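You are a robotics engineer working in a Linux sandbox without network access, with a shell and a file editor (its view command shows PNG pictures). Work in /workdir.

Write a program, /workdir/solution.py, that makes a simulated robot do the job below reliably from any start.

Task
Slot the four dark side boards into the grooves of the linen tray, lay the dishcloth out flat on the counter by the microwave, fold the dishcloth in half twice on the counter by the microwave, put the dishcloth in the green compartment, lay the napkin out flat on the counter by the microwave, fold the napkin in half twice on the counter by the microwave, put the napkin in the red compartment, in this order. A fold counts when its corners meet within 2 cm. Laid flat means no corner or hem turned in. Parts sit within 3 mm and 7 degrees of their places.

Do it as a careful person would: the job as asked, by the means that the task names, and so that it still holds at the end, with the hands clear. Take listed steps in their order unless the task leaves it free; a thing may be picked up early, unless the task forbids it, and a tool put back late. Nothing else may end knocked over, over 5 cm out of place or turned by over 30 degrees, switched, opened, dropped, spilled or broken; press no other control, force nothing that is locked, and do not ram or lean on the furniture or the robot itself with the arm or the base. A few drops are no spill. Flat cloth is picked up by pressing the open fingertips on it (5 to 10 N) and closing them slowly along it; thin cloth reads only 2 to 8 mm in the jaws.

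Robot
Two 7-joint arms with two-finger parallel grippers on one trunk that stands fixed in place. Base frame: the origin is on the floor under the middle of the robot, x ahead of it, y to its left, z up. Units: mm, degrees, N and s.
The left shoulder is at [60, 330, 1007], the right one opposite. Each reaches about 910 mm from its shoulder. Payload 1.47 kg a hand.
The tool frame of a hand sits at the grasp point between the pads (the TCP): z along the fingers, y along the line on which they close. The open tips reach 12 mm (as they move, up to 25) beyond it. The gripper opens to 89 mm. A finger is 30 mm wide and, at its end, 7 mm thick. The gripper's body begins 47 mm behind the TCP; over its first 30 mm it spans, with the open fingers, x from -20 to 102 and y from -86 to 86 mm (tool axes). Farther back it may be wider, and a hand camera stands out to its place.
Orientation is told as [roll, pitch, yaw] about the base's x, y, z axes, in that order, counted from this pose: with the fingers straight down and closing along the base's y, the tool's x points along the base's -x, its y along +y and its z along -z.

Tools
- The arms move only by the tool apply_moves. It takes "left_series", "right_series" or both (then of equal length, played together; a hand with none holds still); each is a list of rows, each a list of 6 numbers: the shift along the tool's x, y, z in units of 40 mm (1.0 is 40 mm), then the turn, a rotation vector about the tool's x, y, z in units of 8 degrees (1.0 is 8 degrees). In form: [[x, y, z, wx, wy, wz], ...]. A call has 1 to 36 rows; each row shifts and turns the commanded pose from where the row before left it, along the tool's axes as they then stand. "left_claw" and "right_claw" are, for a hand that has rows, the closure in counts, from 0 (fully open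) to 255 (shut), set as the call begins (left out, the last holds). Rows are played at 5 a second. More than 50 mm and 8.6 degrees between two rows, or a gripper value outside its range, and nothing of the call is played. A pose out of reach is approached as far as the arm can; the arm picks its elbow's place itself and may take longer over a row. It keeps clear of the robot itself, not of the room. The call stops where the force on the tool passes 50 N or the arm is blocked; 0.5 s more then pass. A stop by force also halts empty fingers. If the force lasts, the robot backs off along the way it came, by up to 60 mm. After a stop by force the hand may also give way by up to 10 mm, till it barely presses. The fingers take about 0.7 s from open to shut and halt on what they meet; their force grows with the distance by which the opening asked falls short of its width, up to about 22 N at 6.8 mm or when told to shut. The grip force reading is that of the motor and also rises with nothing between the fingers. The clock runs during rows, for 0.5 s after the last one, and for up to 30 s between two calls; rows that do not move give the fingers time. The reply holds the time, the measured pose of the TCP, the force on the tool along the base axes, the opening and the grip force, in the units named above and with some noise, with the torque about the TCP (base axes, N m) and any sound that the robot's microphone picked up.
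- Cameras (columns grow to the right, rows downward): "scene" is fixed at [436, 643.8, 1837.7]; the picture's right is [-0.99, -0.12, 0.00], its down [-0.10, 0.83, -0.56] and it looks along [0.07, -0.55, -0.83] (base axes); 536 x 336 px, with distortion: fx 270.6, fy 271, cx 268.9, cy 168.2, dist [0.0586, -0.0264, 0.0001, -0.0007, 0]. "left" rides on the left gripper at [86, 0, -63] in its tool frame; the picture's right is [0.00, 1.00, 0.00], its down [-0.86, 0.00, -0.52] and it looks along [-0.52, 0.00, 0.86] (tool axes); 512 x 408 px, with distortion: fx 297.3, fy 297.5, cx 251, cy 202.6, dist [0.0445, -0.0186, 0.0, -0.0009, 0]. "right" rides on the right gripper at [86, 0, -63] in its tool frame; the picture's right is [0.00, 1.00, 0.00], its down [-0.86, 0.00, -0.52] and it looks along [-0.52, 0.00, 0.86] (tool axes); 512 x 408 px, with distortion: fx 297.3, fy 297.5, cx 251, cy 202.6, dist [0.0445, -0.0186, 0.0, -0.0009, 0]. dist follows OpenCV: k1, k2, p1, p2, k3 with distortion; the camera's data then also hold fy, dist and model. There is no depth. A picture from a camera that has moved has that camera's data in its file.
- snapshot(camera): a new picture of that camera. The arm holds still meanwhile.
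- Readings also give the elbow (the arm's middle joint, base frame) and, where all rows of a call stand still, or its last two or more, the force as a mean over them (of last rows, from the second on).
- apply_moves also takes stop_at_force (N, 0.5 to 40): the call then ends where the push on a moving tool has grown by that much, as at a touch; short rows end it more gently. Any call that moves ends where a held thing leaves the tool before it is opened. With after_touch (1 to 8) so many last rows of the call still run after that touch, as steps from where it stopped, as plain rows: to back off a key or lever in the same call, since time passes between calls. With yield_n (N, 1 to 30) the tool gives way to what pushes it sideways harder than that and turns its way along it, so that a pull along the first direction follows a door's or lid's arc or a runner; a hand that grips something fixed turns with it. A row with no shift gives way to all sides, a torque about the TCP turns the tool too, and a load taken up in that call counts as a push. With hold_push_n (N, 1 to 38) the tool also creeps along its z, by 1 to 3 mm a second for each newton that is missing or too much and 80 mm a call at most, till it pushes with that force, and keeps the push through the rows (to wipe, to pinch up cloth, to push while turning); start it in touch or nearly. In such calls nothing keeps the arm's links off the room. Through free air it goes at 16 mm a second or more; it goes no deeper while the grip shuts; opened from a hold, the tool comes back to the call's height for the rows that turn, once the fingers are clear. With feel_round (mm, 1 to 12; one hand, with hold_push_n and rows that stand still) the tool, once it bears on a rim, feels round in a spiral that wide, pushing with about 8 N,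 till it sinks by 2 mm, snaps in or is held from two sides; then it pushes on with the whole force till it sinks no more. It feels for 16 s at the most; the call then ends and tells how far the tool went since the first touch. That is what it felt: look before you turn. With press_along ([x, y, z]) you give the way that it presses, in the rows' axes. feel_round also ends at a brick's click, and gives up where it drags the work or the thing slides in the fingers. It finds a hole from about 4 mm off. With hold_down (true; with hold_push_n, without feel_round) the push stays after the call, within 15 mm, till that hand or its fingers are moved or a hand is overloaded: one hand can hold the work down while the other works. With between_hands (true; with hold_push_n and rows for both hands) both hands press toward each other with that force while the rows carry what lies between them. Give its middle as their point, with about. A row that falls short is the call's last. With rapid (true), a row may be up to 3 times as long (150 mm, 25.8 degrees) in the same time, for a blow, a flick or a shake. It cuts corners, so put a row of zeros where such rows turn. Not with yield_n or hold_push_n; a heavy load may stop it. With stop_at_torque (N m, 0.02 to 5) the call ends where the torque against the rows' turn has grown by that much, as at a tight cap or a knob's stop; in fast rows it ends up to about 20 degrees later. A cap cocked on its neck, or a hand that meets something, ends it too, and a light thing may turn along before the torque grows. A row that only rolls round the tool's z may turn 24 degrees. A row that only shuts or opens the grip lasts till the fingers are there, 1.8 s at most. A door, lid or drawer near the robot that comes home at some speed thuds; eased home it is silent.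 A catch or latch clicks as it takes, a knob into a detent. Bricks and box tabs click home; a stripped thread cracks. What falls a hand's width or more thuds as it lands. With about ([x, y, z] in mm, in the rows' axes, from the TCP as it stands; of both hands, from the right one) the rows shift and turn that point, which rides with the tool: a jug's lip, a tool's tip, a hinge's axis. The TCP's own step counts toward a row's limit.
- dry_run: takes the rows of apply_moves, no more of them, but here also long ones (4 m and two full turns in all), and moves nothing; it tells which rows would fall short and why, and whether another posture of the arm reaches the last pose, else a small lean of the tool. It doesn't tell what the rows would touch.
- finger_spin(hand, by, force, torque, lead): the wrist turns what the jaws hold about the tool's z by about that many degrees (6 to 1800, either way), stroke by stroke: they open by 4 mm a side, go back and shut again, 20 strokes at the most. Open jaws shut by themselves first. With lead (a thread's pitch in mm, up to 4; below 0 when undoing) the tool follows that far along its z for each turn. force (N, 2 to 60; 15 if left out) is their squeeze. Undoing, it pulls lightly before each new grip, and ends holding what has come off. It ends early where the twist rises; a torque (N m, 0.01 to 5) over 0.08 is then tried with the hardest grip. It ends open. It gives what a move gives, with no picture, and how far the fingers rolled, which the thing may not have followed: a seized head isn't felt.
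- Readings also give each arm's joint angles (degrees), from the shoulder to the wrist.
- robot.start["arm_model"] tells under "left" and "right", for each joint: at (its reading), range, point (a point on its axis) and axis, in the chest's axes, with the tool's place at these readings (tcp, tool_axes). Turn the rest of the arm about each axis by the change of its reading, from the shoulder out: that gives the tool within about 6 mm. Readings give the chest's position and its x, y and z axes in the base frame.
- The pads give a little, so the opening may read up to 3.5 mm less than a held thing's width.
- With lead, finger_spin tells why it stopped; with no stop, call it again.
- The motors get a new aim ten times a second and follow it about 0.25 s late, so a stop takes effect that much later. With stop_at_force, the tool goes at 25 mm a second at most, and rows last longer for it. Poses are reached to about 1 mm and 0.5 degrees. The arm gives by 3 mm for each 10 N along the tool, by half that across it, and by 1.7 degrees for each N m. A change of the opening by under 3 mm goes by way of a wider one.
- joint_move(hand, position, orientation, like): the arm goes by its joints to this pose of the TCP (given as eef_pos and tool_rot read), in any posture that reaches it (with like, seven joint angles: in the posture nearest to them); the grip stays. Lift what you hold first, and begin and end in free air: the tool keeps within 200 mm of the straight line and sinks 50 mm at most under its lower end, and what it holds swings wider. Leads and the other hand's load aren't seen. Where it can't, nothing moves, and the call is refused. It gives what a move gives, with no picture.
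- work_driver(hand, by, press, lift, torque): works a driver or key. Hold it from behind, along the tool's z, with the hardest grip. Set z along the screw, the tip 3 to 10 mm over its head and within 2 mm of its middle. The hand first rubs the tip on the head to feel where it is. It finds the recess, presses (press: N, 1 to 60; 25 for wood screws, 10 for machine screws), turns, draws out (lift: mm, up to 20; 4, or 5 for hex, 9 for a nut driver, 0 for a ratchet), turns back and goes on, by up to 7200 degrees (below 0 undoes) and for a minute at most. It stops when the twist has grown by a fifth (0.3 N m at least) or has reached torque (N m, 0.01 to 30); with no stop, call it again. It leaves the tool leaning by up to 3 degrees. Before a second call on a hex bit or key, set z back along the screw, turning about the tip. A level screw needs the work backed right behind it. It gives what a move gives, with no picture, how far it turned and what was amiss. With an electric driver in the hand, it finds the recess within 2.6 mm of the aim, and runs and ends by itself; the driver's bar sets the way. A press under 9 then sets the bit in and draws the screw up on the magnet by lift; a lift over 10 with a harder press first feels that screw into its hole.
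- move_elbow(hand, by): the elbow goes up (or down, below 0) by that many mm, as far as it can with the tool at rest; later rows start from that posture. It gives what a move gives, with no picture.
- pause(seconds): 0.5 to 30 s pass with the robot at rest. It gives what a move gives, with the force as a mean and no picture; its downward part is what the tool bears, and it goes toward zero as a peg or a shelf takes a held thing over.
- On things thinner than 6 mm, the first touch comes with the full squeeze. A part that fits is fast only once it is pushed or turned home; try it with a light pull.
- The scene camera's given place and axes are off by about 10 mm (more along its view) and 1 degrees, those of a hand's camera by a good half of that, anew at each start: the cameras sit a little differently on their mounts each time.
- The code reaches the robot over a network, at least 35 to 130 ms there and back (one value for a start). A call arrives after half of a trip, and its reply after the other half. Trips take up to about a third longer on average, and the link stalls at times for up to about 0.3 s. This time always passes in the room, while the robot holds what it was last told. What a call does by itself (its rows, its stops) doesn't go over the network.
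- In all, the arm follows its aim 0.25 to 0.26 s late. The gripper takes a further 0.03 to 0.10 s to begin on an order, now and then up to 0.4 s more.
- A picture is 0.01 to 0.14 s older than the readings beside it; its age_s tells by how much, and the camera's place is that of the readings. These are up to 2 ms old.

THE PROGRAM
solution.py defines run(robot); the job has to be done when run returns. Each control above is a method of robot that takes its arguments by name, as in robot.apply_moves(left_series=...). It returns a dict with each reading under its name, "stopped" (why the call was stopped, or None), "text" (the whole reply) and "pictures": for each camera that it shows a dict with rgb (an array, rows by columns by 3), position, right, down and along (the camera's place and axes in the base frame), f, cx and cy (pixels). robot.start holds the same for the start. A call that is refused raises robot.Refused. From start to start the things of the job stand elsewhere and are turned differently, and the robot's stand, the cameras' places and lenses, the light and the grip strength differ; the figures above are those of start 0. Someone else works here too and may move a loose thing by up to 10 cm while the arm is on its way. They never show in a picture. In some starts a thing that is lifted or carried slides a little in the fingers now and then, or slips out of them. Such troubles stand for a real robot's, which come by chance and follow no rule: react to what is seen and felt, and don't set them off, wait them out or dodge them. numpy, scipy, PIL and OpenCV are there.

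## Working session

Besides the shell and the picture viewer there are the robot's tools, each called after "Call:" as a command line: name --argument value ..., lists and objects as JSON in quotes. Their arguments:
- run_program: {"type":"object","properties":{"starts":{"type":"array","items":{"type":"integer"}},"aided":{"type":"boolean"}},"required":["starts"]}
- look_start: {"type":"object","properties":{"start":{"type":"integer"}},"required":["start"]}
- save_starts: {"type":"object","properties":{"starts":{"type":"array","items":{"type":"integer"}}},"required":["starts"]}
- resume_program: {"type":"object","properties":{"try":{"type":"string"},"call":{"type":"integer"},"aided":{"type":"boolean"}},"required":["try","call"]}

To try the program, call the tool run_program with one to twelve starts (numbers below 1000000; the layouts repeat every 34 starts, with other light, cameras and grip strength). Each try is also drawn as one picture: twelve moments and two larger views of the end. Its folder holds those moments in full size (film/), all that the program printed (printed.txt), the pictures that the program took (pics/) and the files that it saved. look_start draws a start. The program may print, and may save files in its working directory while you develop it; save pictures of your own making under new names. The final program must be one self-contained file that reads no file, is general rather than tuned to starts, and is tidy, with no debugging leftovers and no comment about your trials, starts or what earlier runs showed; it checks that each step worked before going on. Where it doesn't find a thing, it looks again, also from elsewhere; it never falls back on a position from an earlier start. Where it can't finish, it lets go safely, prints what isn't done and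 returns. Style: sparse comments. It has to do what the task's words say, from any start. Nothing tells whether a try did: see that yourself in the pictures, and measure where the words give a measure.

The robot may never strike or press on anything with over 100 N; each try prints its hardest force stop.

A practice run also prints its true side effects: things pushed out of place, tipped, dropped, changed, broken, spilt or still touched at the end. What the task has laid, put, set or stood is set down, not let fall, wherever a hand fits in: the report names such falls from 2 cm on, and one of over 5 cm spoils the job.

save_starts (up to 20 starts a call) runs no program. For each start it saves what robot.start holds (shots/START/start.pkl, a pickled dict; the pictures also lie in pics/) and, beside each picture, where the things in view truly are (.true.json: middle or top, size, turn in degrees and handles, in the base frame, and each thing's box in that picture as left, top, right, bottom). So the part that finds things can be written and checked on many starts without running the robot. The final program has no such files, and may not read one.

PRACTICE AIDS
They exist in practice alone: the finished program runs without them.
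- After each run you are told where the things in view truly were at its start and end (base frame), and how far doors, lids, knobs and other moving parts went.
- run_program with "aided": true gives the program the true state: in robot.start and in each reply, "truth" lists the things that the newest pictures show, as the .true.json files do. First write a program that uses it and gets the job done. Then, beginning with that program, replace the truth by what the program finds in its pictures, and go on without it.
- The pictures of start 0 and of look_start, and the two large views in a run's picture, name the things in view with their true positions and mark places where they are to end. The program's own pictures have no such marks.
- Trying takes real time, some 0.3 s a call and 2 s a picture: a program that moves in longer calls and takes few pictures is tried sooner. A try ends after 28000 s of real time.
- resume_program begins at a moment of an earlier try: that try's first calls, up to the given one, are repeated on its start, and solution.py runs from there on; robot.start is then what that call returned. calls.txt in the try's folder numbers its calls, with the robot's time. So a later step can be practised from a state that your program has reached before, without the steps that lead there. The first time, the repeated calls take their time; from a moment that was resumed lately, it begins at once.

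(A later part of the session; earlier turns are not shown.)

View /workdir/dev/v.png

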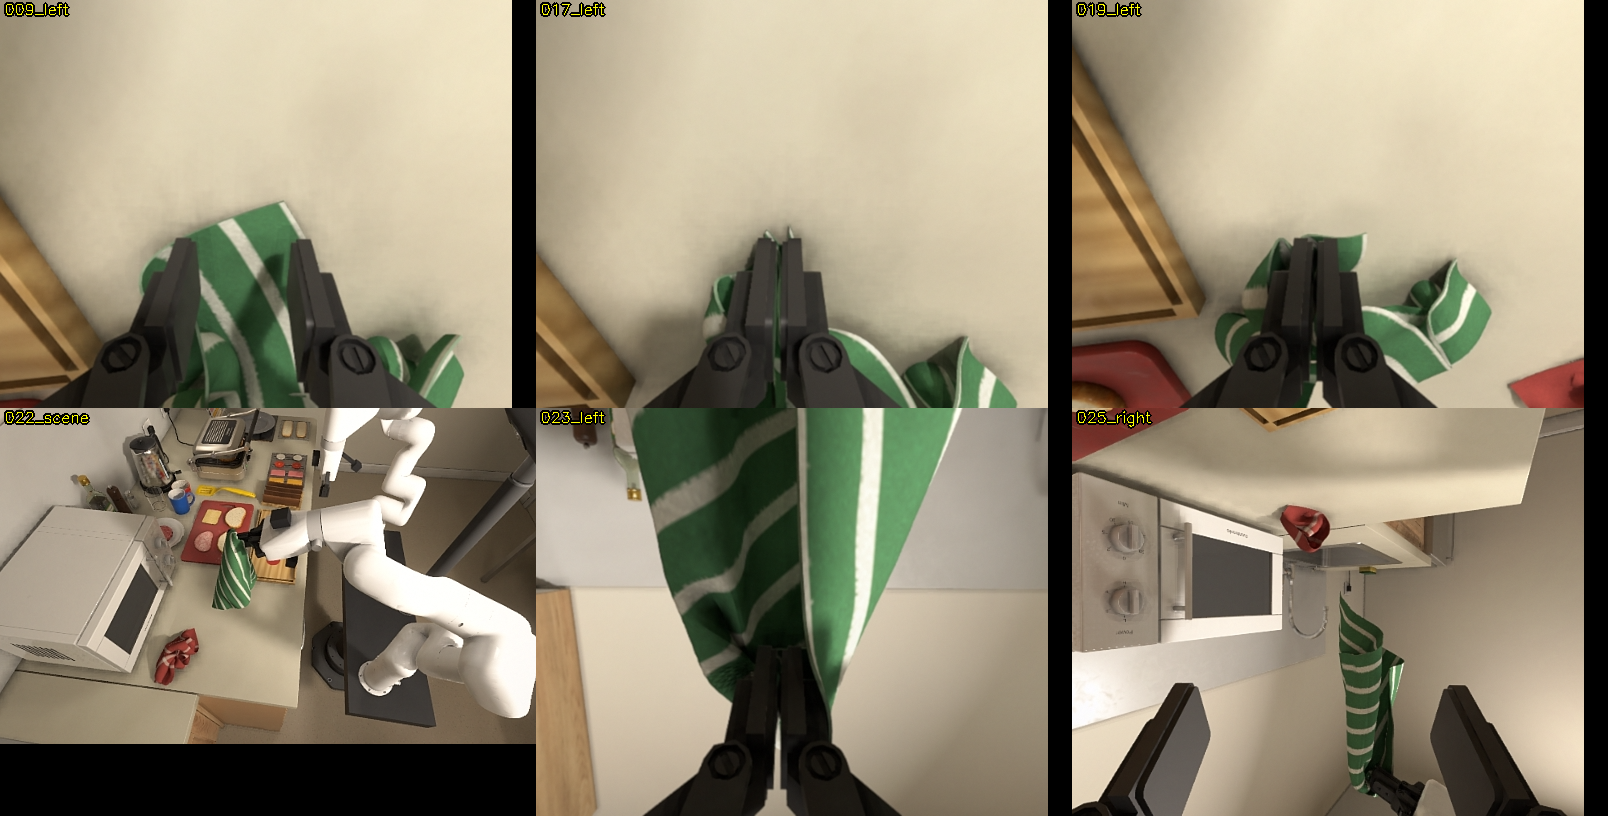

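```bash
cd /workdir; cat > dev/base1.py <<'E'
import time
import numpy as np
import cv2
from scipy.spatial.transform import Rotation as Rot

DOWN = np.diag([-1.0, 1.0, -1.0])
HANDS = ("left", "right")

def P(x, y, z, yaw=0.0, lx=0.0, ly=0.0):
    return np.array([x, y, z, yaw, lx, ly], float)

def axes(pose):
    lean = Rot.from_rotvec([pose[5], -pose[4], 0], degrees=True)
    return (lean * Rot.from_euler("z", pose[3], degrees=True)).as_matrix() @ DOWN

def to_pose(p, R, near=0.0):
    z = R[:, 2]
    n = np.hypot(z[0], z[1])
    l = np.degrees(np.arctan2(n, -z[2])) * z[:2] / max(n, 1e-9)
    M = Rot.from_rotvec([l[1], -l[0], 0], degrees=True).as_matrix().T @ R @ DOWN
    yaw = np.degrees(np.arctan2(M[1, 0], M[0, 0]))
    return P(*p, near + (yaw - near + 180) % 360 - 180, *l)

def claw(w): return int(np.clip(round(255*(1-w/88.7)),0,255))

class Bot:
    def __init__(s,robot):
        s.r=robot; s.last=robot.start; s.shot={}
        s.cmd={h:P(0,0,0,-150) for h in HANDS}
        for h in HANDS: s.cmd[h]=s.pose(h)
        s.t0=time.time()
    def pose(s,h):
        R=Rot.from_euler('xyz',s.last[h+'_tool_rot'],degrees=True).as_matrix()@DOWN
        return to_pose(s.last[h+'_eef_pos'],R,s.cmd[h][3])
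    def go(s,step=40,turn=8,grip=None,rest=0,left=None,right=None,**kw):
        paths={h:np.atleast_2d(p) for h,p in (('left',left),('right',right)) if p is not None}
        cur={h:s.cmd[h] for h in paths}; seq={h:[cur[h]] for h in paths}
        for i in range(max(len(p) for p in paths.values())):
            tg={h:p[min(i,len(p)-1)] for h,p in paths.items()}
            n=1
            st=step[i] if np.ndim(step) else step
            for h in paths:
                d=tg[h]-cur[h]
                n=max(n,int(np.ceil(max(np.linalg.norm(d[:3])/st,(abs(d[3])+np.linalg.norm(d[4:]))/turn)-1e-6)))
            for h in paths: seq[h]+=list(np.linspace(cur[h],tg[h],n+1)[1:])
            cur=tg
        for h in paths: seq[h]+=[cur[h]]*rest
        rows={h:[[float(v) for v in np.r_[axes(a).T@(b[:3]-a[:3])/40,Rot.from_matrix(axes(a).T@axes(b)).as_rotvec(degrees=True)/8]] for a,b in zip(q,q[1:])] for h,q in seq.items()}
        N=len(rows[h])
        for i in range(0,N,36):
            a={h+'_series':rows[h][i:i+36] for h in paths}
            if grip is not None:
                for h in paths:
                    g=grip.get(h) if isinstance(grip,dict) else grip
                    if g is not None: a[h+'_claw']=claw(g)
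            s.last=s.r.apply_moves(**a,**kw)
            for h in paths: s.cmd[h]=seq[h][min(i+36,N)]
            if s.last['stopped'] or 'hold_push_n' in kw:
                for h in paths: s.cmd[h]=s.pose(h)
                if s.last['stopped']:
                    if 'as much as was asked' not in s.last['stopped']: print('STOP',s.last['stopped'])
                    break
        for h in paths:
            e=s.pose(h)-s.cmd[h]
            if np.linalg.norm(e[:3])>6 or np.abs(e[3:]).max()>3: print('OFF',h,e.round(1),s.last[h+'_joint angles'])
        return s.last
    def grip(s,hs,w,n=1,**kw):
        return s.go(grip=w,rest=n-1,**{h:s.cmd[h] for h in ([hs] if isinstance(hs,str) else hs)},**kw)
    def by(s,h,*d):
        return s.cmd[h]+P(*d)
    def snap(s,c):
        s.shot=s.r.snapshot(camera=c)
        return s.shot['pictures'][c]
    def say(s,h,tag=''):
        l=s.last
        print(tag,h[0],'t',l['clock'],'rt',round(time.time()-s.t0),s.pose(h).round(1).tolist(),'F',l[h+'_force'],'w',l[h+'_grip_width'],l[h+'_gripper_force'],'q',[round(x) for x in l[h+'_joint angles']])
    def truth(s,name):
        for r in (s.last,s.shot):
            for t in r.get('truth',[]):
                if t['name']==name: return t
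    def cloth(s,name,tag=''):
        t=s.truth(name)
        if t: print(tag,name,np.array(t['own_corners']).astype(int).tolist(),'open',t['lies_open'],'top',t['top_z'])
        else: print(tag,name,'not in truth')
        return t
def which(robot):
    p=robot.start['pictures']['scene']['position'][0]
    T={0:436,1:427.6,2:1085.6,4:776.3,6:1123.1,9:685.9,16:1131.3,21:944.0,24:1114.7,26:1128.9,27:476.8,31:317.7}
    return min(T,key=lambda k:abs(T[k]-p))
E
cat dev/base1.py > solution.py; cat >> solution.py <<'E'
def run(robot):
    b=Bot(robot); v=which(robot); N='dishcloth'
    yr,yl={0:(-90,-90),1:(-45,-135),2:(-90,-45),4:(-45,-180)}[v]
    b.go(right=[P(480,-100,1100,yr)],left=[P(480,420,1100,yl)],grip=40,turn=24,step=60,rapid=True)
    g={-90:(532,152),-45:(534,154)}[yr]
    b.go(right=[P(*g,1050,yr),P(*g,945,yr),P(*g,934,yr)],step=[48,30,5],rest=1); b.say('right','press')
    b.grip('right',0); b.say('right','shut'); b.cloth(N)
    b.go(right=[P(*g,950,yr),P(440,110,1000,yr)],step=20); b.say('right'); t=b.cloth(N)
    c=np.array(t['own_corners'][0])
    b.go(left=P(c[0],c[1],1050,yl)); b.snap('left'); t=b.cloth(N)
    c=np.array(t['own_corners'][0])
    g=c[:2]+np.array([20,-12])
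    b.go(left=[P(*g,1020,yl),P(*g,945,yl),P(*g,934,yl)],step=[48,30,5],rest=1); b.say('left','press')
    b.grip('left',0); b.say('left','shut'); b.cloth(N)
    b.go(left=[b.by('left',0,0,40),P(600,320,1200,-90)],right=[b.by('right',0,0,20),P(600,150,1200,-90,20,20)],step=30); b.say('left');b.say('right');b.cloth(N)
    for i in range(6):
        b.go(left=b.by('left',0,10,0),rest=1); b.say('left')
        if b.last['left_force'][1]<-2.5: break
    b.snap('scene');b.cloth(N)
    yl=b.cmd['left'][1]-5
    b.go(left=[P(660,yl,1170,-90),P(610,yl,1130,-90),P(440,yl,980,-90,-20),P(400,yl,950,-90,-30)],right=[P(660,150,1170,-90,30,30),P(610,150,1130,-90,20,20),P(440,150,980,-90,-10,10),P(400,150,950,-90,-20,10)],step=20); b.say('left');b.say('right');b.cloth(N)
    b.snap('scene')
    b.grip(HANDS,40); b.cloth(N)
    b.go(left=[b.by('left',-20,0,40),P(600,260,1250,-180,25)],right=[b.by('right',-20,0,40),P(400,-100,1150,-90)],rapid=True,turn=20,step=[20,60]); b.say('left');b.snap('left'); b.cloth(N)
E
```

```text
(no output)
```

Call:
run_program --starts '[0,1,2,4]' --aided true

```text
start 0: the program ran to its end; ended at 21 s after 21 calls; force stops 0; side effects: none; picture: runs/005_start0/film.png
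truly, at the start (base frame, mm): side board middle [509.0, -393.0, 942.0], turned -4.0 degrees; side board middle [506.0, -427.0, 942.0], turned -4.0 degrees; side board middle [504.0, -461.0, 942.0], turned -4.0 degrees; side board middle [501.0, -495.0, 942.0], turned -4.0 degrees; dishcloth middle [631.0, 150.0, 929.0], its own corners [[591.0, 243.0, 929.0], [699.0, 179.0, 911.0], [693.0, 146.0, 920.0], [516.0, 171.0, 911.0]], 26% lying open; counter by the microwave top [630.0, 250.0, 910.0], turned -90.0 degrees; green compartment top [502.0, -242.0, 926.0], turned -90.0 degrees; napkin middle [775.0, 393.0, 933.0], its own corners [[786.0, 369.0, 911.0], [751.0, 288.0, 913.0], [796.0, 324.0, 911.0], [776.0, 477.0, 911.0]], 20% lying open; red compartment top [502.0, -48.0, 926.0], turned -90.0 degrees; linen tray middle [505.0, -145.0, 933.0], turned -90.0 degrees; slotted rack middle [505.0, -444.0, 918.0], turned -94.0 degrees
truly, at the end (base frame, mm): side board middle [509.0, -393.0, 942.0], turned -4.0 degrees; side board middle [506.0, -427.0, 942.0], turned -4.0 degrees; side board middle [504.0, -461.0, 942.0], turned -4.0 degrees; side board middle [501.0, -495.0, 942.0], turned -4.0 degrees; dishcloth middle [631.0, 150.0, 929.0], its own corners [[591.0, 243.0, 929.0], [699.0, 179.0, 911.0], [693.0, 146.0, 920.0], [516.0, 171.0, 911.0]], 26% lying open; counter by the microwave top [630.0, 250.0, 910.0], turned -90.0 degrees; green compartment top [502.0, -242.0, 926.0], turned -90.0 degrees; napkin middle [775.0, 393.0, 933.0], its own corners [[786.0, 369.0, 911.0], [751.0, 288.0, 913.0], [796.0, 324.0, 911.0], [776.0, 477.0, 911.0]], 20% lying open; red compartment top [502.0, -48.0, 926.0], turned -90.0 degrees; linen tray middle [505.0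, -145.0, 933.0], turned -90.0 degrees; left cabinet drawer middle [592.0, 205.0, 778.0], slid to 0.0 (shut 0.0, open 475.0); bread slice middle [710.0, -113.0, 928.0]
truly, parts that move: left cabinet drawer slides from 0 (shut) to 475 (open) mm: 0 at the start, 0 to 0 on the way, 0 at the end
.7, 155.9, -175.2]
 l t 13.6 rt 23 [450.3, 331.2, 1144.6, -62.9, 0.1, -0.2] F [-0.9, -0.2, 0.0] w 0.2 17.7 q [143, -87, -23, 93, -76, 156, -175]
OFF left [-1.497e+02 -1.880e+01 -5.540e+01  2.710e+01  1.000e-01 -2.000e-01] [143.4, -87.0, -23.2, 93.0, -75.7, 155.9, -175.2]
 l t 14.3 rt 25 [450.3, 331.2, 1144.6, -62.9, 0.1, -0.2] F [-0.6, -0.3, 0.0] w 0.2 18.1 q [143, -87, -23, 93, -76, 156, -175]
OFF left [-1.497e+02 -2.880e+01 -5.540e+01  2.710e+01  1.000e-01 -2.000e-01] [143.4, -87.0, -23.2, 93.0, -75.7, 155.9, -175.2]
 l t 15.1 rt 26 [450.3, 331.2, 1144.6, -62.9, 0.1, -0.2] F [0.1, -0.4, -0.1] w 0.2 17.3 q [143, -87, -23, 93, -76, 156, -175]
OFF left [-1.497e+02 -3.880e+01 -5.540e+01  2.710e+01  1.000e-01 -2.000e-01] [143.4, -87.0, -23.2, 93.0, -75.7, 155.9, -175.2]
 l t 15.8 rt 27 [450.3, 331.2, 1144.6, -62.9, 0.1, -0.2] F [-0.6, 0.0, -0.7] w 0.2 18.0 q [143, -87, -23, 93, -76, 156, -175]
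OFF left [-1.497e+02 -4.880e+01 -5.540e+01  2.710e+01  1.000e-01 -2.000e-01] [143.4, -87.0, -23.2, 93.0, -75.7, 155.9, -175.2]
 l t 16.7 rt 28 [450.3, 331.2, 1144.6, -62.9, 0.1, -0.2] F [0.1, -0.5, -0.3] w 0.2 17.6 q [143, -87, -23, 93, -76, 156, -175]
 dishcloth [[591, 243, 929], [699, 179, 911], [693, 146, 920], [516, 171, 911]] open 0.26 top 985.0
OFF left [ 50.4 -43.8 194.5  27.1  30.1  -0.2] [143.4, -87.0, -23.2, 93.0, -75.7, 155.8, -175.2]
OFF right [-23.2 -73.8  66.5  15.   21.7  -6.7] [65.6, 4.5, -14.4, 104.5, 2.0, 67.6, -54.4]
 l t 17.7 rt 31 [450.4, 331.2, 1144.5, -62.9, 0.1, -0.2] F [-0.7, -0.5, -0.2] w 0.2 18.1 q [143, -87, -23, 93, -76, 156, -175]
 r t 17.7 rt 31 [376.8, 76.2, 1016.5, -75.0, 1.7, 3.3] F [0.2, 0.3, 0.4] w 0.1 18.0 q [66, 4, -14, 104, 2, 68, -54]
 dishcloth [[591, 243, 929], [699, 179, 911], [693, 146, 920], [516, 171, 911]] open 0.26 top 985.0
OFF left [ 50.3 -43.8 194.5  27.1  30.1  -0.2] [143.4, -87.0, -23.2, 93.0, -75.7, 155.8, -175.2]
OFF right [-23.2 -73.8  66.5  15.   21.7  -6.7] [65.6, 4.5, -14.4, 104.5, 1.9, 67.6, -54.4]
 dishcloth [[591, 243, 929], [699, 179, 911], [693, 146, 920], [516, 171, 911]] open 0.26 top 985.0
OFF left [-176.5   50.2  -62.9  112.   -22.4    1.7] [145.3, -79.3, -22.4, 89.8, -70.9, 156.3, -175.2]
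OFF right [-56.9 143.6 -81.4  14.6   4.5   2.4] [66.6, -6.1, -11.9, 107.9, -3.7, 73.4, -49.1]
 l t 20.9 rt 36 [423.5, 310.2, 1187.1, -68.0, 2.6, 1.7] F [-0.4, -0.4, 0.4] w 40.0 0.0 q [145, -79, -22, 90, -71, 156, -175]
 dishcloth [[591, 243, 929], [699, 179, 911], [693, 146, 920], [516, 171, 911]] open 0.26 top 985.0

start 1: the program ran to its end; ended at 22 s after 21 calls; force stops 0; side effects: none; picture: runs/005_start1/film.png
truly, at the start (base frame, mm): side board middle [502.0, -380.0, 942.0], turned -3.0 degrees; side board middle [500.0, -414.0, 942.0], turned -3.0 degrees; side board middle [498.0, -448.0, 942.0], turned -3.0 degrees; side board middle [496.0, -482.0, 942.0], turned -3.0 degrees; dishcloth middle [631.0, 150.0, 929.0], its own corners [[591.0, 243.0, 929.0], [698.0, 179.0, 911.0], [693.0, 146.0, 920.0], [516.0, 171.0, 911.0]], 26% lying open; counter by the microwave top [630.0, 250.0, 910.0], turned -90.0 degrees; green compartment top [502.0, -242.0, 926.0], turned -90.0 degrees; napkin middle [775.0, 393.0, 933.0], its own corners [[786.0, 369.0, 911.0], [751.0, 288.0, 913.0], [796.0, 324.0, 911.0], [776.0, 477.0, 911.0]], 20% lying open; red compartment top [502.0, -48.0, 926.0], turned -90.0 degrees; linen tray middle [505.0, -145.0, 933.0], turned -90.0 degrees; slotted rack middle [499.0, -431.0, 918.0], turned -93.0 degrees
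truly, at the end (base frame, mm): side board middle [502.0, -380.0, 942.0], turned -3.0 degrees; side board middle [500.0, -414.0, 942.0], turned -3.0 degrees; side board middle [498.0, -448.0, 942.0], turned -3.0 degrees; side board middle [496.0, -482.0, 942.0], turned -3.0 degrees; dishcloth middle [631.0, 150.0, 929.0], its own corners [[591.0, 243.0, 929.0], [698.0, 179.0, 911.0], [693.0, 146.0, 920.0], [516.0, 171.0, 911.0]], 26% lying open; counter by the microwave top [630.0, 250.0, 910.0], turned -90.0 degrees; green compartment top [502.0, -242.0, 926.0], turned -90.0 degrees; napkin middle [775.0, 393.0, 933.0], its own corners [[786.0, 369.0, 911.0], [751.0, 288.0, 913.0], [796.0, 324.0, 911.0], [776.0, 477.0, 911.0]], 20% lying open; red compartment top [502.0, -48.0, 926.0], turned -90.0 degrees; linen tray middle [505.0, -145.0, 933.0], turned -90.0 degrees; bread slice middle [710.0, -113.0, 928.0]; left cabinet drawer middle [592.0, 205.0, 778.0], slid to 0.0 (shut 0.0, open 475.0)
truly, parts that move: left cabinet drawer slides from 0 (shut) to 475 (open) mm: 0 at the start, 0 to 0 on the way, 0 at the end
 91, -70, 156, -175]
OFF left [-173.1  -48.1  -32.8   17.5    0.     0. ] [148.6, -83.1, -22.5, 91.1, -70.2, 156.2, -175.2]
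 l t 14.5 rt 24 [426.9, 291.9, 1167.2, -72.5, 0.0, 0.0] F [-0.2, 0.3, -0.3] w 0.0 22.4 q [149, -83, -22, 91, -70, 156, -175]
OFF left [-173.2  -58.2  -32.7   17.5    0.     0. ] [148.6, -83.1, -22.5, 91.1, -70.2, 156.2, -175.2]
 l t 15.4 rt 26 [426.8, 291.8, 1167.3, -72.5, 0.0, 0.0] F [0.4, 0.0, 0.3] w 0.0 22.6 q [149, -83, -22, 91, -70, 156, -175]
OFF left [-173.1  -68.1  -32.7   17.5    0.     0. ] [148.6, -83.1, -22.5, 91.1, -70.2, 156.2, -175.2]
 l t 16.2 rt 27 [426.9, 291.9, 1167.3, -72.5, 0.0, 0.0] F [0.2, 0.4, -0.1] w 0.0 22.9 q [149, -83, -22, 91, -70, 156, -175]
OFF left [-173.1  -78.1  -32.7   17.5    0.     0. ] [148.6, -83.1, -22.5, 91.1, -70.2, 156.2, -175.2]
 l t 17.0 rt 29 [426.9, 291.9, 1167.3, -72.5, 0.0, 0.0] F [-0.3, 0.2, 0.2] w 0.0 23.0 q [149, -83, -22, 91, -70, 156, -175]
OFF left [-173.1  -88.1  -32.7   17.5    0.     0. ] [148.6, -83.1, -22.5, 91.1, -70.2, 156.2, -175.2]
 l t 17.9 rt 30 [426.9, 291.9, 1167.3, -72.5, 0.0, 0.0] F [-0.7, -0.3, -0.1] w 0.0 22.3 q [149, -83, -22, 91, -70, 156, -175]
 dishcloth [[591, 243, 929], [698, 179, 911], [693, 146, 920], [516, 171, 911]] open 0.26 top 985.0
OFF left [ 26.9 -83.1 217.3  17.5  30.    0. ] [148.6, -83.1, -22.5, 91.1, -70.2, 156.2, -175.2]
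OFF right [-47.9 -73.8  94.7  60.   19.2  -6.6] [75.8, 2.4, -23.3, 102.0, 3.8, 73.6, -98.5]
 l t 18.8 rt 33 [426.9, 291.9, 1167.3, -72.5, 0.0, 0.0] F [0.5, -0.1, 0.0] w 0.0 23.1 q [149, -83, -22, 91, -70, 156, -175]
 r t 18.8 rt 33 [352.1, 76.2, 1044.7, -30.0, -0.8, 3.4] F [-0.6, 0.6, 0.8] w 0.0 20.6 q [76, 2, -23, 102, 4, 74, -98]
 dishcloth [[591, 243, 929], [698, 179, 911], [693, 146, 920], [516, 171, 911]] open 0.26 top 985.0
OFF left [ 26.8 -83.2 217.3  17.5  30.    0. ] [148.6, -83.1, -22.5, 91.1, -70.2, 156.2, -175.2]
OFF right [-47.8 -74.2  94.5  60.   19.2  -6.6] [75.8, 2.4, -23.3, 102.1, 3.8, 73.5, -98.5]
 dishcloth [[591, 243, 929], [698, 179, 911], [693, 146, 920], [516, 171, 911]] open 0.26 top 985.0
OFF left [-203.2   15.4  -41.5  103.4  -22.8    0.8] [150.0, -75.5, -21.6, 87.3, -65.2, 156.3, -174.6]
OFF right [-48.6 131.9 -51.8  59.7   1.2   4.7] [74.6, -6.8, -22.8, 103.4, -0.7, 78.4, -97.8]
 l t 21.6 rt 38 [396.8, 275.4, 1208.5, -76.6, 2.2, 0.8] F [-0.5, 0.1, -1.1] w 40.0 0.0 q [150, -76, -22, 87, -65, 156, -175]
 dishcloth [[591, 243, 929], [698, 179, 911], [693, 146, 920], [516, 171, 911]] open 0.26 top 985.0

start 2: the program ran to its end; ended at 22 s after 21 calls; force stops 0; side effects: none; picture: runs/005_start2/film.png
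truly, at the start (base frame, mm): side board middle [497.0, -388.0, 942.0], turned 5.0 degrees; side board middle [500.0, -422.0, 942.0], turned 5.0 degrees; side board middle [503.0, -456.0, 942.0], turned 5.0 degrees; side board middle [505.0, -490.0, 942.0], turned 5.0 degrees; dishcloth middle [631.0, 150.0, 929.0], its own corners [[591.0, 243.0, 929.0], [699.0, 179.0, 911.0], [693.0, 146.0, 920.0], [516.0, 171.0, 911.0]], 26% lying open; counter by the microwave top [630.0, 250.0, 910.0], turned -90.0 degrees; green compartment top [502.0, -242.0, 926.0], turned -90.0 degrees; napkin middle [775.0, 393.0, 933.0], its own corners [[786.0, 369.0, 911.0], [751.0, 288.0, 913.0], [796.0, 324.0, 911.0], [776.0, 477.0, 911.0]], 20% lying open; red compartment top [502.0, -48.0, 926.0], turned -90.0 degrees; linen tray middle [505.0, -145.0, 933.0], turned -90.0 degrees; slotted rack middle [501.0, -439.0, 918.0], turned -85.0 degrees
truly, at the end (base frame, mm): side board middle [497.0, -388.0, 942.0], turned 5.0 degrees; side board middle [500.0, -422.0, 942.0], turned 5.0 degrees; side board middle [503.0, -456.0, 942.0], turned 5.0 degrees; side board middle [505.0, -490.0, 942.0], turned 5.0 degrees; dishcloth middle [631.0, 150.0, 929.0], its own corners [[591.0, 244.0, 929.0], [699.0, 179.0, 911.0], [693.0, 146.0, 920.0], [516.0, 171.0, 911.0]], 26% lying open; counter by the microwave top [630.0, 250.0, 910.0], turned -90.0 degrees; green compartment top [502.0, -242.0, 926.0], turned -90.0 degrees; napkin middle [775.0, 393.0, 933.0], its own corners [[786.0, 369.0, 911.0], [751.0, 288.0, 913.0], [796.0, 324.0, 911.0], [776.0, 477.0, 911.0]], 20% lying open; red compartment top [502.0, -48.0, 926.0], turned -90.0 degrees; linen tray middle [505.0, -145.0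, 933.0], turned -90.0 degrees; bread slice middle [710.0, -113.0, 928.0]; microwave door middle [918.0, 296.0, 1052.0], turned to 0.0 degrees (shut 0.0, open 100.0); microwave power dial middle [890.0, 66.0, 1105.0], turned to 180.0 degrees (shut 0.0, open 180.0); ham slice middle [821.0, -111.0, 923.0]; plastic board middle [770.0, -190.0, 915.0], turned -90.0 degrees; bread slice middle [712.0, -269.0, 928.0]
truly, parts that move: left cabinet drawer slides from 0 (shut) to 475 (open) mm: 0 at the start, 0 to 0 on the way, 0 at the end; microwave power dial turns from 0 (shut) to 180 (open) degrees: 180 at the start, 180 to 180 on the way, 180 at the end; microwave door turns from 0 (shut) to 100 (open) degrees: 0 at the start, 0 to 0 on the way, 0 at the end
128.7, -172.8]
 l t 14.1 rt 29 [596.8, 244.9, 1002.5, -44.5, 0.3, 0.0] F [0.5, -0.1, -0.5] w 0.1 22.8 q [144, -91, -51, 89, -92, 129, -173]
OFF left [ -10.3  -98.9 -197.7   45.5    0.3    0. ] [143.4, -92.1, -49.8, 90.7, -92.6, 130.1, -172.2]
 l t 15.1 rt 30 [589.7, 251.1, 1002.3, -44.5, 0.3, 0.0] F [-0.2, 0.0, -0.3] w 0.1 21.9 q [143, -92, -50, 91, -93, 130, -172]
OFF left [ -16.4 -101.8 -198.    45.5    0.3    0. ] [142.0, -92.7, -49.5, 92.4, -91.8, 130.4, -171.9]
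 l t 16.1 rt 32 [583.6, 258.2, 1002.0, -44.5, 0.3, 0.0] F [-0.2, 0.3, 0.1] w 0.1 23.3 q [142, -93, -50, 92, -92, 130, -172]
OFF left [ -25.4 -105.  -198.9   45.5    0.3    0. ] [140.2, -93.5, -49.1, 94.8, -90.8, 130.8, -171.2]
 l t 17.1 rt 34 [574.6, 265.0, 1001.1, -44.5, 0.3, 0.0] F [0.4, -0.6, 0.3] w 0.1 22.7 q [140, -94, -49, 95, -91, 131, -171]
OFF left [ -31.9 -107.2 -199.1   45.5    0.3    0. ] [138.6, -94.0, -48.8, 96.5, -90.0, 131.2, -171.0]
 l t 18.1 rt 36 [568.1, 272.8, 1000.9, -44.5, 0.3, 0.0] F [0.5, 0.4, 0.1] w 0.1 22.8 q [139, -94, -49, 96, -90, 131, -171]
 dishcloth [[591, 244, 929], [699, 179, 911], [693, 146, 920], [516, 171, 911]] open 0.26 top 985.0
OFF left [ 1.901e+02 -8.220e+01  3.410e+01  4.590e+01  3.010e+01  1.000e-01] [137.3, -94.4, -51.0, 93.9, -92.8, 129.1, -175.4]
OFF right [ 1.594e+02 -3.250e+01  7.380e+01  1.000e-01  2.740e+01 -2.900e+00] [48.6, 32.8, -10.7, 65.9, 6.8, 71.5, -51.6]
 l t 19.6 rt 39 [590.1, 292.8, 984.1, -44.1, 0.1, 0.1] F [0.0, -0.3, 0.9] w 0.1 22.8 q [137, -94, -51, 94, -93, 129, -175]
 r t 19.6 rt 39 [559.4, 117.5, 1023.8, -89.9, 7.4, 7.1] F [0.4, 0.4, -0.8] w 0.0 20.3 q [49, 33, -11, 66, 7, 72, -52]
 dishcloth [[591, 244, 929], [699, 179, 911], [693, 146, 920], [516, 171, 911]] open 0.26 top 985.0
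OFF left [ 1.90e+02 -8.22e+01  3.42e+01  4.59e+01  3.01e+01  1.00e-01] [137.3, -94.4, -51.0, 93.9, -92.8, 129.1, -175.4]
OFF right [ 1.595e+02 -3.250e+01  7.410e+01  1.000e-01  2.740e+01 -2.800e+00] [48.6, 32.8, -10.7, 65.9, 6.8, 71.5, -51.6]
 dishcloth [[591, 244, 929], [699, 179, 911], [693, 146, 920], [516, 171, 911]] open 0.26 top 985.0
OFF left [ -26.3    5.5 -224.7  131.6  -23.4    2.2] [139.5, -87.6, -50.9, 93.0, -87.9, 129.6, -175.3]
OFF right [117.2 187.6 -81.6  -0.2   9.8   6.1] [52.2, 19.5, -11.5, 78.8, 1.9, 70.7, -48.5]
 l t 22.3 rt 43 [573.7, 265.5, 1025.3, -48.4, 1.6, 2.2] F [0.1, -1.2, 0.2] w 39.9 0.1 q [140, -88, -51, 93, -88, 130, -175]
 dishcloth [[591, 244, 929], [699, 179, 911], [693, 146, 920], [516, 171, 911]] open 0.26 top 985.0

start 4: the program ran to its end; ended at 22 s after 21 calls; force stops 0; side effects: none; picture: runs/005_start4/film.png
truly, at the start (base frame, mm): side board middle [505.0, -383.0, 942.0], turned 2.0 degrees; side board middle [507.0, -417.0, 942.0], turned 2.0 degrees; side board middle [508.0, -451.0, 942.0], turned 2.0 degrees; side board middle [509.0, -485.0, 942.0], turned 2.0 degrees; dishcloth middle [631.0, 150.0, 929.0], its own corners [[591.0, 243.0, 929.0], [698.0, 179.0, 911.0], [693.0, 146.0, 920.0], [516.0, 171.0, 911.0]], 26% lying open; counter by the microwave top [630.0, 250.0, 910.0], turned -90.0 degrees; green compartment top [502.0, -242.0, 926.0], turned -90.0 degrees; napkin middle [775.0, 393.0, 933.0], its own corners [[786.0, 369.0, 911.0], [751.0, 288.0, 913.0], [796.0, 324.0, 911.0], [776.0, 477.0, 911.0]], 20% lying open; red compartment top [502.0, -48.0, 926.0], turned -90.0 degrees; linen tray middle [505.0, -145.0, 933.0], turned -90.0 degrees; slotted rack middle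 [507.0, -434.0, 918.0], turned -88.0 degrees
truly, at the end (base frame, mm): side board middle [505.0, -383.0, 942.0], turned 2.0 degrees; side board middle [507.0, -417.0, 942.0], turned 2.0 degrees; side board middle [508.0, -451.0, 942.0], turned 2.0 degrees; side board middle [509.0, -485.0, 942.0], turned 2.0 degrees; dishcloth middle [631.0, 150.0, 929.0], its own corners [[591.0, 243.0, 929.0], [698.0, 179.0, 911.0], [693.0, 146.0, 920.0], [516.0, 171.0, 911.0]], 26% lying open; counter by the microwave top [630.0, 250.0, 910.0], turned -90.0 degrees; green compartment top [502.0, -242.0, 926.0], turned -90.0 degrees; napkin middle [775.0, 393.0, 933.0], its own corners [[786.0, 369.0, 911.0], [751.0, 288.0, 913.0], [796.0, 324.0, 911.0], [776.0, 477.0, 911.0]], 20% lying open; red compartment top [502.0, -48.0, 926.0], turned -90.0 degrees; linen tray middle [505.0, -145.0, 933.0], turned -90.0 degrees
truly, parts that move: left cabinet drawer slides from 0 (shut) to 475 (open) mm: 0 at the start, 0 to 0 on the way, 0 at the end

 l t 15.1 rt 24 [418.4, 259.5, 1160.7, -79.3, 0.1, 0.0] F [0.2, 0.0, 0.4] w 0.2 22.7 q [153, -84, -23, 93, -69, 156, -176]
OFF left [-1.816e+02 -9.050e+01 -3.930e+01  1.070e+01  1.000e-01  0.000e+00] [153.2, -84.4, -22.6, 93.1, -69.1, 155.8, -175.7]
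 l t 15.9 rt 25 [418.4, 259.5, 1160.7, -79.3, 0.1, 0.0] F [0.1, 0.6, 0.4] w 0.2 22.0 q [153, -84, -23, 93, -69, 156, -176]
OFF left [-1.816e+02 -1.005e+02 -3.930e+01  1.070e+01  1.000e-01  0.000e+00] [153.2, -84.4, -22.6, 93.1, -69.1, 155.8, -175.7]
 l t 16.7 rt 26 [418.4, 259.5, 1160.7, -79.3, 0.1, 0.0] F [0.7, 0.0, 0.7] w 0.2 22.3 q [153, -84, -23, 93, -69, 156, -176]
OFF left [-1.816e+02 -1.105e+02 -3.930e+01  1.070e+01  1.000e-01  0.000e+00] [153.2, -84.4, -22.6, 93.1, -69.1, 155.8, -175.7]
 l t 17.5 rt 28 [418.4, 259.5, 1160.7, -79.3, 0.1, 0.0] F [0.1, -0.1, 0.3] w 0.2 22.8 q [153, -84, -23, 93, -69, 156, -176]
OFF left [-1.816e+02 -1.205e+02 -3.930e+01  1.070e+01  1.000e-01  0.000e+00] [153.2, -84.4, -22.6, 93.1, -69.1, 155.8, -175.7]
 l t 18.2 rt 29 [418.4, 259.5, 1160.7, -79.3, 0.1, 0.0] F [-0.1, 0.5, -0.1] w 0.2 22.9 q [153, -84, -23, 93, -69, 156, -176]
 dishcloth [[591, 243, 929], [698, 179, 911], [693, 146, 920], [516, 171, 911]] open 0.26 top 985.0
OFF left [  18.4 -115.4  210.7   10.7   30.1    0. ] [153.2, -84.4, -22.6, 93.2, -69.1, 155.8, -175.7]
OFF right [ -94.8 -100.9  112.9   67.5   18.6   -6.9] [75.1, -7.4, -18.1, 109.3, 0.6, 75.9, -100.6]
 l t 19.1 rt 32 [418.4, 259.6, 1160.7, -79.3, 0.1, 0.0] F [0.2, -0.7, -0.5] w 0.2 23.1 q [153, -84, -23, 93, -69, 156, -176]
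 r t 19.1 rt 32 [305.2, 49.1, 1062.9, -22.5, -1.4, 3.1] F [0.4, 0.5, 0.6] w 0.0 21.0 q [75, -7, -18, 109, 1, 76, -101]
 dishcloth [[591, 243, 929], [698, 179, 911], [693, 146, 920], [516, 171, 911]] open 0.26 top 985.0
OFF left [  18.3 -115.5  210.7   10.7   30.1    0. ] [153.2, -84.4, -22.6, 93.2, -69.1, 155.8, -175.7]
OFF right [ -95.6 -100.9  112.8   67.5   18.6   -6.8] [75.1, -7.5, -18.1, 109.4, 0.6, 75.8, -100.5]
 dishcloth [[591, 243, 929], [698, 179, 911], [693, 146, 920], [516, 171, 911]] open 0.26 top 985.0
OFF left [-215.2  -11.5  -52.7   97.7  -23.4    0.5] [155.1, -78.1, -20.8, 90.1, -63.1, 156.6, -172.0]
OFF right [-89.6 102.1 -34.8  67.3   0.8   4.9] [77.0, -16.4, -21.1, 109.3, -3.9, 81.5, -100.4]
 l t 21.8 rt 36 [384.8, 248.5, 1197.3, -82.3, 1.6, 0.5] F [0.0, -0.3, 1.0] w 40.0 0.0 q [155, -78, -21, 90, -63, 157, -172]
 dishcloth [[591, 243, 929], [698, 179, 911], [693, 146, 920], [516, 171, 911]] open 0.26 top 985.0
```

```bash
cd /workdir; stat -c '%y %n' runs/005_start*/printed.txt runs/005_start*/pics/000_left.png; python3 - <<'E'
s=open('dev/base1.py').read()
s=s.replace("print('OFF',h,e.round(1),s.last[h+'_joint angles'])","\n                print('OFF',h,s.cmd[h].round(1).tolist(),e.round(1).tolist(),s.last[h+'_joint angles'],s.last['stopped'],s.last['text'][:200])\n                if np.linalg.norm(e[:3])>20: raise RuntimeError('off')")
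s=s.replace("DOWN = ","""def print(*a):
    with open('log.txt','a') as f: f.write(' '.join(str(x) for x in a)+'\\n')
DOWN = """,1)
open('dev/base1.py','w').write(s)
E
cat dev/base1.py > solution.py; cat >> solution.py <<'E'
def run(robot):
    b=Bot(robot); v=which(robot); N='dishcloth'
    yr,yl={0:(-270,270),1:(-225,225)}[v]
    b.go(right=[P(480,-100,1100,yr)],left=[P(480,420,1100,yl)],grip=40,turn=24,step=60,rapid=True); b.say('left'); b.say('right')
    g=(533,153)
    b.go(right=[P(*g,1020,yr,10,10),P(*g,945,yr),P(*g,934,yr)],step=[48,30,5],rest=1); b.say('right','press')
    b.grip('right',0); b.say('right','shut'); b.cloth(N)
    b.go(right=[P(*g,950,yr),P(440,110,1000,yr)],step=20); b.say('right'); t=b.cloth(N)
    c=np.array(t['own_corners'][0])
    b.go(left=P(c[0],c[1],1050,yl)); b.snap('left'); t=b.cloth(N)
    c=np.array(t['own_corners'][0])
    g=c[:2]+np.array([20,-12])
    b.go(left=[P(*g,1020,yl),P(*g,945,yl),P(*g,934,yl)],step=[48,30,5],rest=1); b.say('left','press')
    b.grip('left',0); b.say('left','shut'); b.cloth(N)
    b.go(left=[b.by('left',0,0,40),P(560,320,1200,270,20)],right=[b.by('right',0,0,20),P(560,150,1200,-270,20,25)],step=30); b.say('left');b.say('right');b.cloth(N)
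    for i in range(6):
        b.go(left=b.by('left',0,10,0),rest=1); b.say('left')
        if b.last['left_force'][1]<-2.5: break
    b.snap('scene');b.cloth(N)
    yl=b.cmd['left'][1]-5
    b.go(left=[P(650,yl,1170,270,30),P(610,yl,1130,270,20),P(440,yl,980,270,-10),P(400,yl,950,270,-15)],right=[P(650,150,1170,-270,30,30),P(610,150,1130,-270,20,20),P(440,150,980,-270,-10,10),P(400,150,950,-270,-15,10)],step=20); b.say('left');b.say('right');b.cloth(N)
    b.snap('scene')
    b.grip(HANDS,40); b.cloth(N)
    b.go(left=[b.by('left',-20,0,40),P(600,260,1250,180,25)],right=[b.by('right',-20,0,40),P(400,-100,1150,-270)],rapid=True,turn=20,step=[20,60]); b.say('left');b.snap('left'); b.cloth(N)
E
```

```text
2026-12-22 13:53:11.625707716 +0000 runs/005_start0/printed.txt
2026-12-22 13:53:11.401707727 +0000 runs/005_start1/printed.txt
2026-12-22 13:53:17.881707436 +0000 runs/005_start2/printed.txt
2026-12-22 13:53:11.893707704 +0000 runs/005_start4/printed.txt
1970-01-01 00:00:00.000000000 +0000 runs/005_start0/pics/000_left.png
1970-01-01 00:00:00.000000000 +0000 runs/005_start1/pics/000_left.png
1970-01-01 00:00:00.000000000 +0000 runs/005_start2/pics/000_left.png
1970-01-01 00:00:00.000000000 +0000 runs/005_start4/pics/000_left.png
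```

Call:
run_program --starts '[0,1]' --aided true

```text
start 0: the program ran to its end; ended at 32 s after 21 calls; force stops 0; side effects: none; picture: runs/006_start0/film.png
truly, at the start (base frame, mm): side board middle [509.0, -393.0, 942.0], turned -4.0 degrees; side board middle [506.0, -427.0, 942.0], turned -4.0 degrees; side board middle [504.0, -461.0, 942.0], turned -4.0 degrees; side board middle [501.0, -495.0, 942.0], turned -4.0 degrees; dishcloth middle [631.0, 150.0, 929.0], its own corners [[591.0, 243.0, 929.0], [699.0, 179.0, 911.0], [693.0, 146.0, 920.0], [516.0, 171.0, 911.0]], 26% lying open; counter by the microwave top [630.0, 250.0, 910.0], turned -90.0 degrees; green compartment top [502.0, -242.0, 926.0], turned -90.0 degrees; napkin middle [775.0, 393.0, 933.0], its own corners [[786.0, 369.0, 911.0], [751.0, 288.0, 913.0], [796.0, 324.0, 911.0], [776.0, 477.0, 911.0]], 20% lying open; red compartment top [502.0, -48.0, 926.0], turned -90.0 degrees; linen tray middle [505.0, -145.0, 933.0], turned -90.0 degrees; slotted rack middle [505.0, -444.0, 918.0], turned -94.0 degrees
truly, at the end (base frame, mm): side board middle [506.0, -427.0, 942.0], turned -4.0 degrees; side board middle [504.0, -461.0, 942.0], turned -4.0 degrees; side board middle [501.0, -495.0, 942.0], turned -4.0 degrees; dishcloth middle [531.0, 152.0, 920.0], its own corners [[598.0, 281.0, 936.0], [670.0, 125.0, 911.0], [602.0, 94.0, 922.0], [360.0, 160.0, 911.0]], 54% lying open; counter by the microwave top [630.0, 250.0, 910.0], turned -90.0 degrees; napkin middle [775.0, 393.0, 933.0], its own corners [[786.0, 369.0, 911.0], [751.0, 288.0, 913.0], [796.0, 324.0, 911.0], [776.0, 477.0, 911.0]], 20% lying open; red compartment top [502.0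, -48.0, 926.0], turned -90.0 degrees; linen tray middle [505.0, -145.0, 933.0], turned -90.0 degrees; microwave door middle [918.0, 296.0, 1052.0], turned to 0.0 degrees (shut 0.0, open 100.0); microwave power dial middle [890.0, 66.0, 1105.0], turned to 180.0 degrees (shut 0.0, open 180.0); bread slice middle [710.0, -113.0, 928.0]; bread slice middle [712.0, -269.0, 928.0]; microwave timer dial middle [890.0, 66.0, 1008.0], turned to 0.0 degrees (shut 0.0, open 300.0); plastic board middle [770.0, -190.0, 915.0], turned -90.0 degrees
truly, parts that move: left cabinet drawer slides from 0 (shut) to 475 (open) mm: 0 at the start, 0 to 0 on the way, 0 at the end; microwave timer dial turns from 0 (shut) to 300 (open) degrees: 0 at the start, 0 to 0 on the way, 0 at the end; microwave power dial turns from 0 (shut) to 180 (open) degrees: 180 at the start, 180 to 180 on the way, 180 at the end; microwave door turns from 0 (shut) to 100 (open) degrees: 0 at the start, 0 to 0 on the way, 0 at the end

start 1: the program ran to its end; ended at 40 s after 21 calls; force stops 0; side effects: none; picture: runs/006_start1/film.png
truly, at the start (base frame, mm): side board middle [502.0, -380.0, 942.0], turned -3.0 degrees; side board middle [500.0, -414.0, 942.0], turned -3.0 degrees; side board middle [498.0, -448.0, 942.0], turned -3.0 degrees; side board middle [496.0, -482.0, 942.0], turned -3.0 degrees; dishcloth middle [631.0, 150.0, 929.0], its own corners [[591.0, 243.0, 929.0], [698.0, 179.0, 911.0], [693.0, 146.0, 920.0], [516.0, 171.0, 911.0]], 26% lying open; counter by the microwave top [630.0, 250.0, 910.0], turned -90.0 degrees; green compartment top [502.0, -242.0, 926.0], turned -90.0 degrees; napkin middle [775.0, 393.0, 933.0], its own corners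 [[786.0, 369.0, 911.0], [751.0, 288.0, 913.0], [796.0, 324.0, 911.0], [776.0, 477.0, 911.0]], 20% lying open; red compartment top [502.0, -48.0, 926.0], turned -90.0 degrees; linen tray middle [505.0, -145.0, 933.0], turned -90.0 degrees; slotted rack middle [499.0, -431.0, 918.0], turned -93.0 degrees
truly, at the end (base frame, mm): side board middle [502.0, -380.0, 942.0], turned -3.0 degrees; side board middle [500.0, -414.0, 942.0], turned -3.0 degrees; side board middle [498.0, -448.0, 942.0], turned -3.0 degrees; side board middle [496.0, -482.0, 942.0], turned -3.0 degrees; dishcloth middle [539.0, 154.0, 922.0], its own corners [[617.0, 274.0, 911.0], [689.0, 177.0, 911.0], [593.0, 152.0, 930.0], [358.0, 165.0, 911.0]], 52% lying open; counter by the microwave top [630.0, 250.0, 910.0], turned -90.0 degrees; green compartment top [502.0, -242.0, 926.0], turned -90.0 degrees; napkin middle [775.0, 393.0, 933.0], its own corners [[786.0, 369.0, 911.0], [751.0, 288.0, 913.0], [796.0, 324.0, 911.0], [776.0, 477.0, 911.0]], 20% lying open; red compartment top [502.0, -48.0, 926.0], turned -90.0 degrees; linen tray middle [505.0, -145.0, 933.0], turned -90.0 degrees; microwave door middle [918.0, 296.0, 1052.0], turned to 0.0 degrees (shut 0.0, open 100.0); microwave power dial middle [890.0, 66.0, 1105.0], turned to 180.0 degrees (shut 0.0, open 180.0); bread slice middle [710.0, -113.0, 928.0]; slotted rack middle [499.0, -431.0, 918.0], turned -93.0 degrees; bread slice middle [712.0, -269.0, 928.0]; microwave timer dial middle [890.0, 66.0, 1008.0], turned to 0.0 degrees (shut 0.0, open 300.0)
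truly, parts that move: left cabinet drawer slides from 0 (shut) to 475 (open) mm: 0 at the start, 0 to 0 on the way, 0 at the end; microwave timer dial turns from 0 (shut) to 300 (open) degrees: 0 at the start, 0 to 0 on the way, 0 at the end; microwave power dial turns from 0 (shut) to 180 (open) degrees: 180 at the start, 180 to 180 on the way, 180 at the end; microwave door turns from 0 (shut) to 100 (open) degrees: 0 at the start, 0 to 0 on the way, 0 at the end
```

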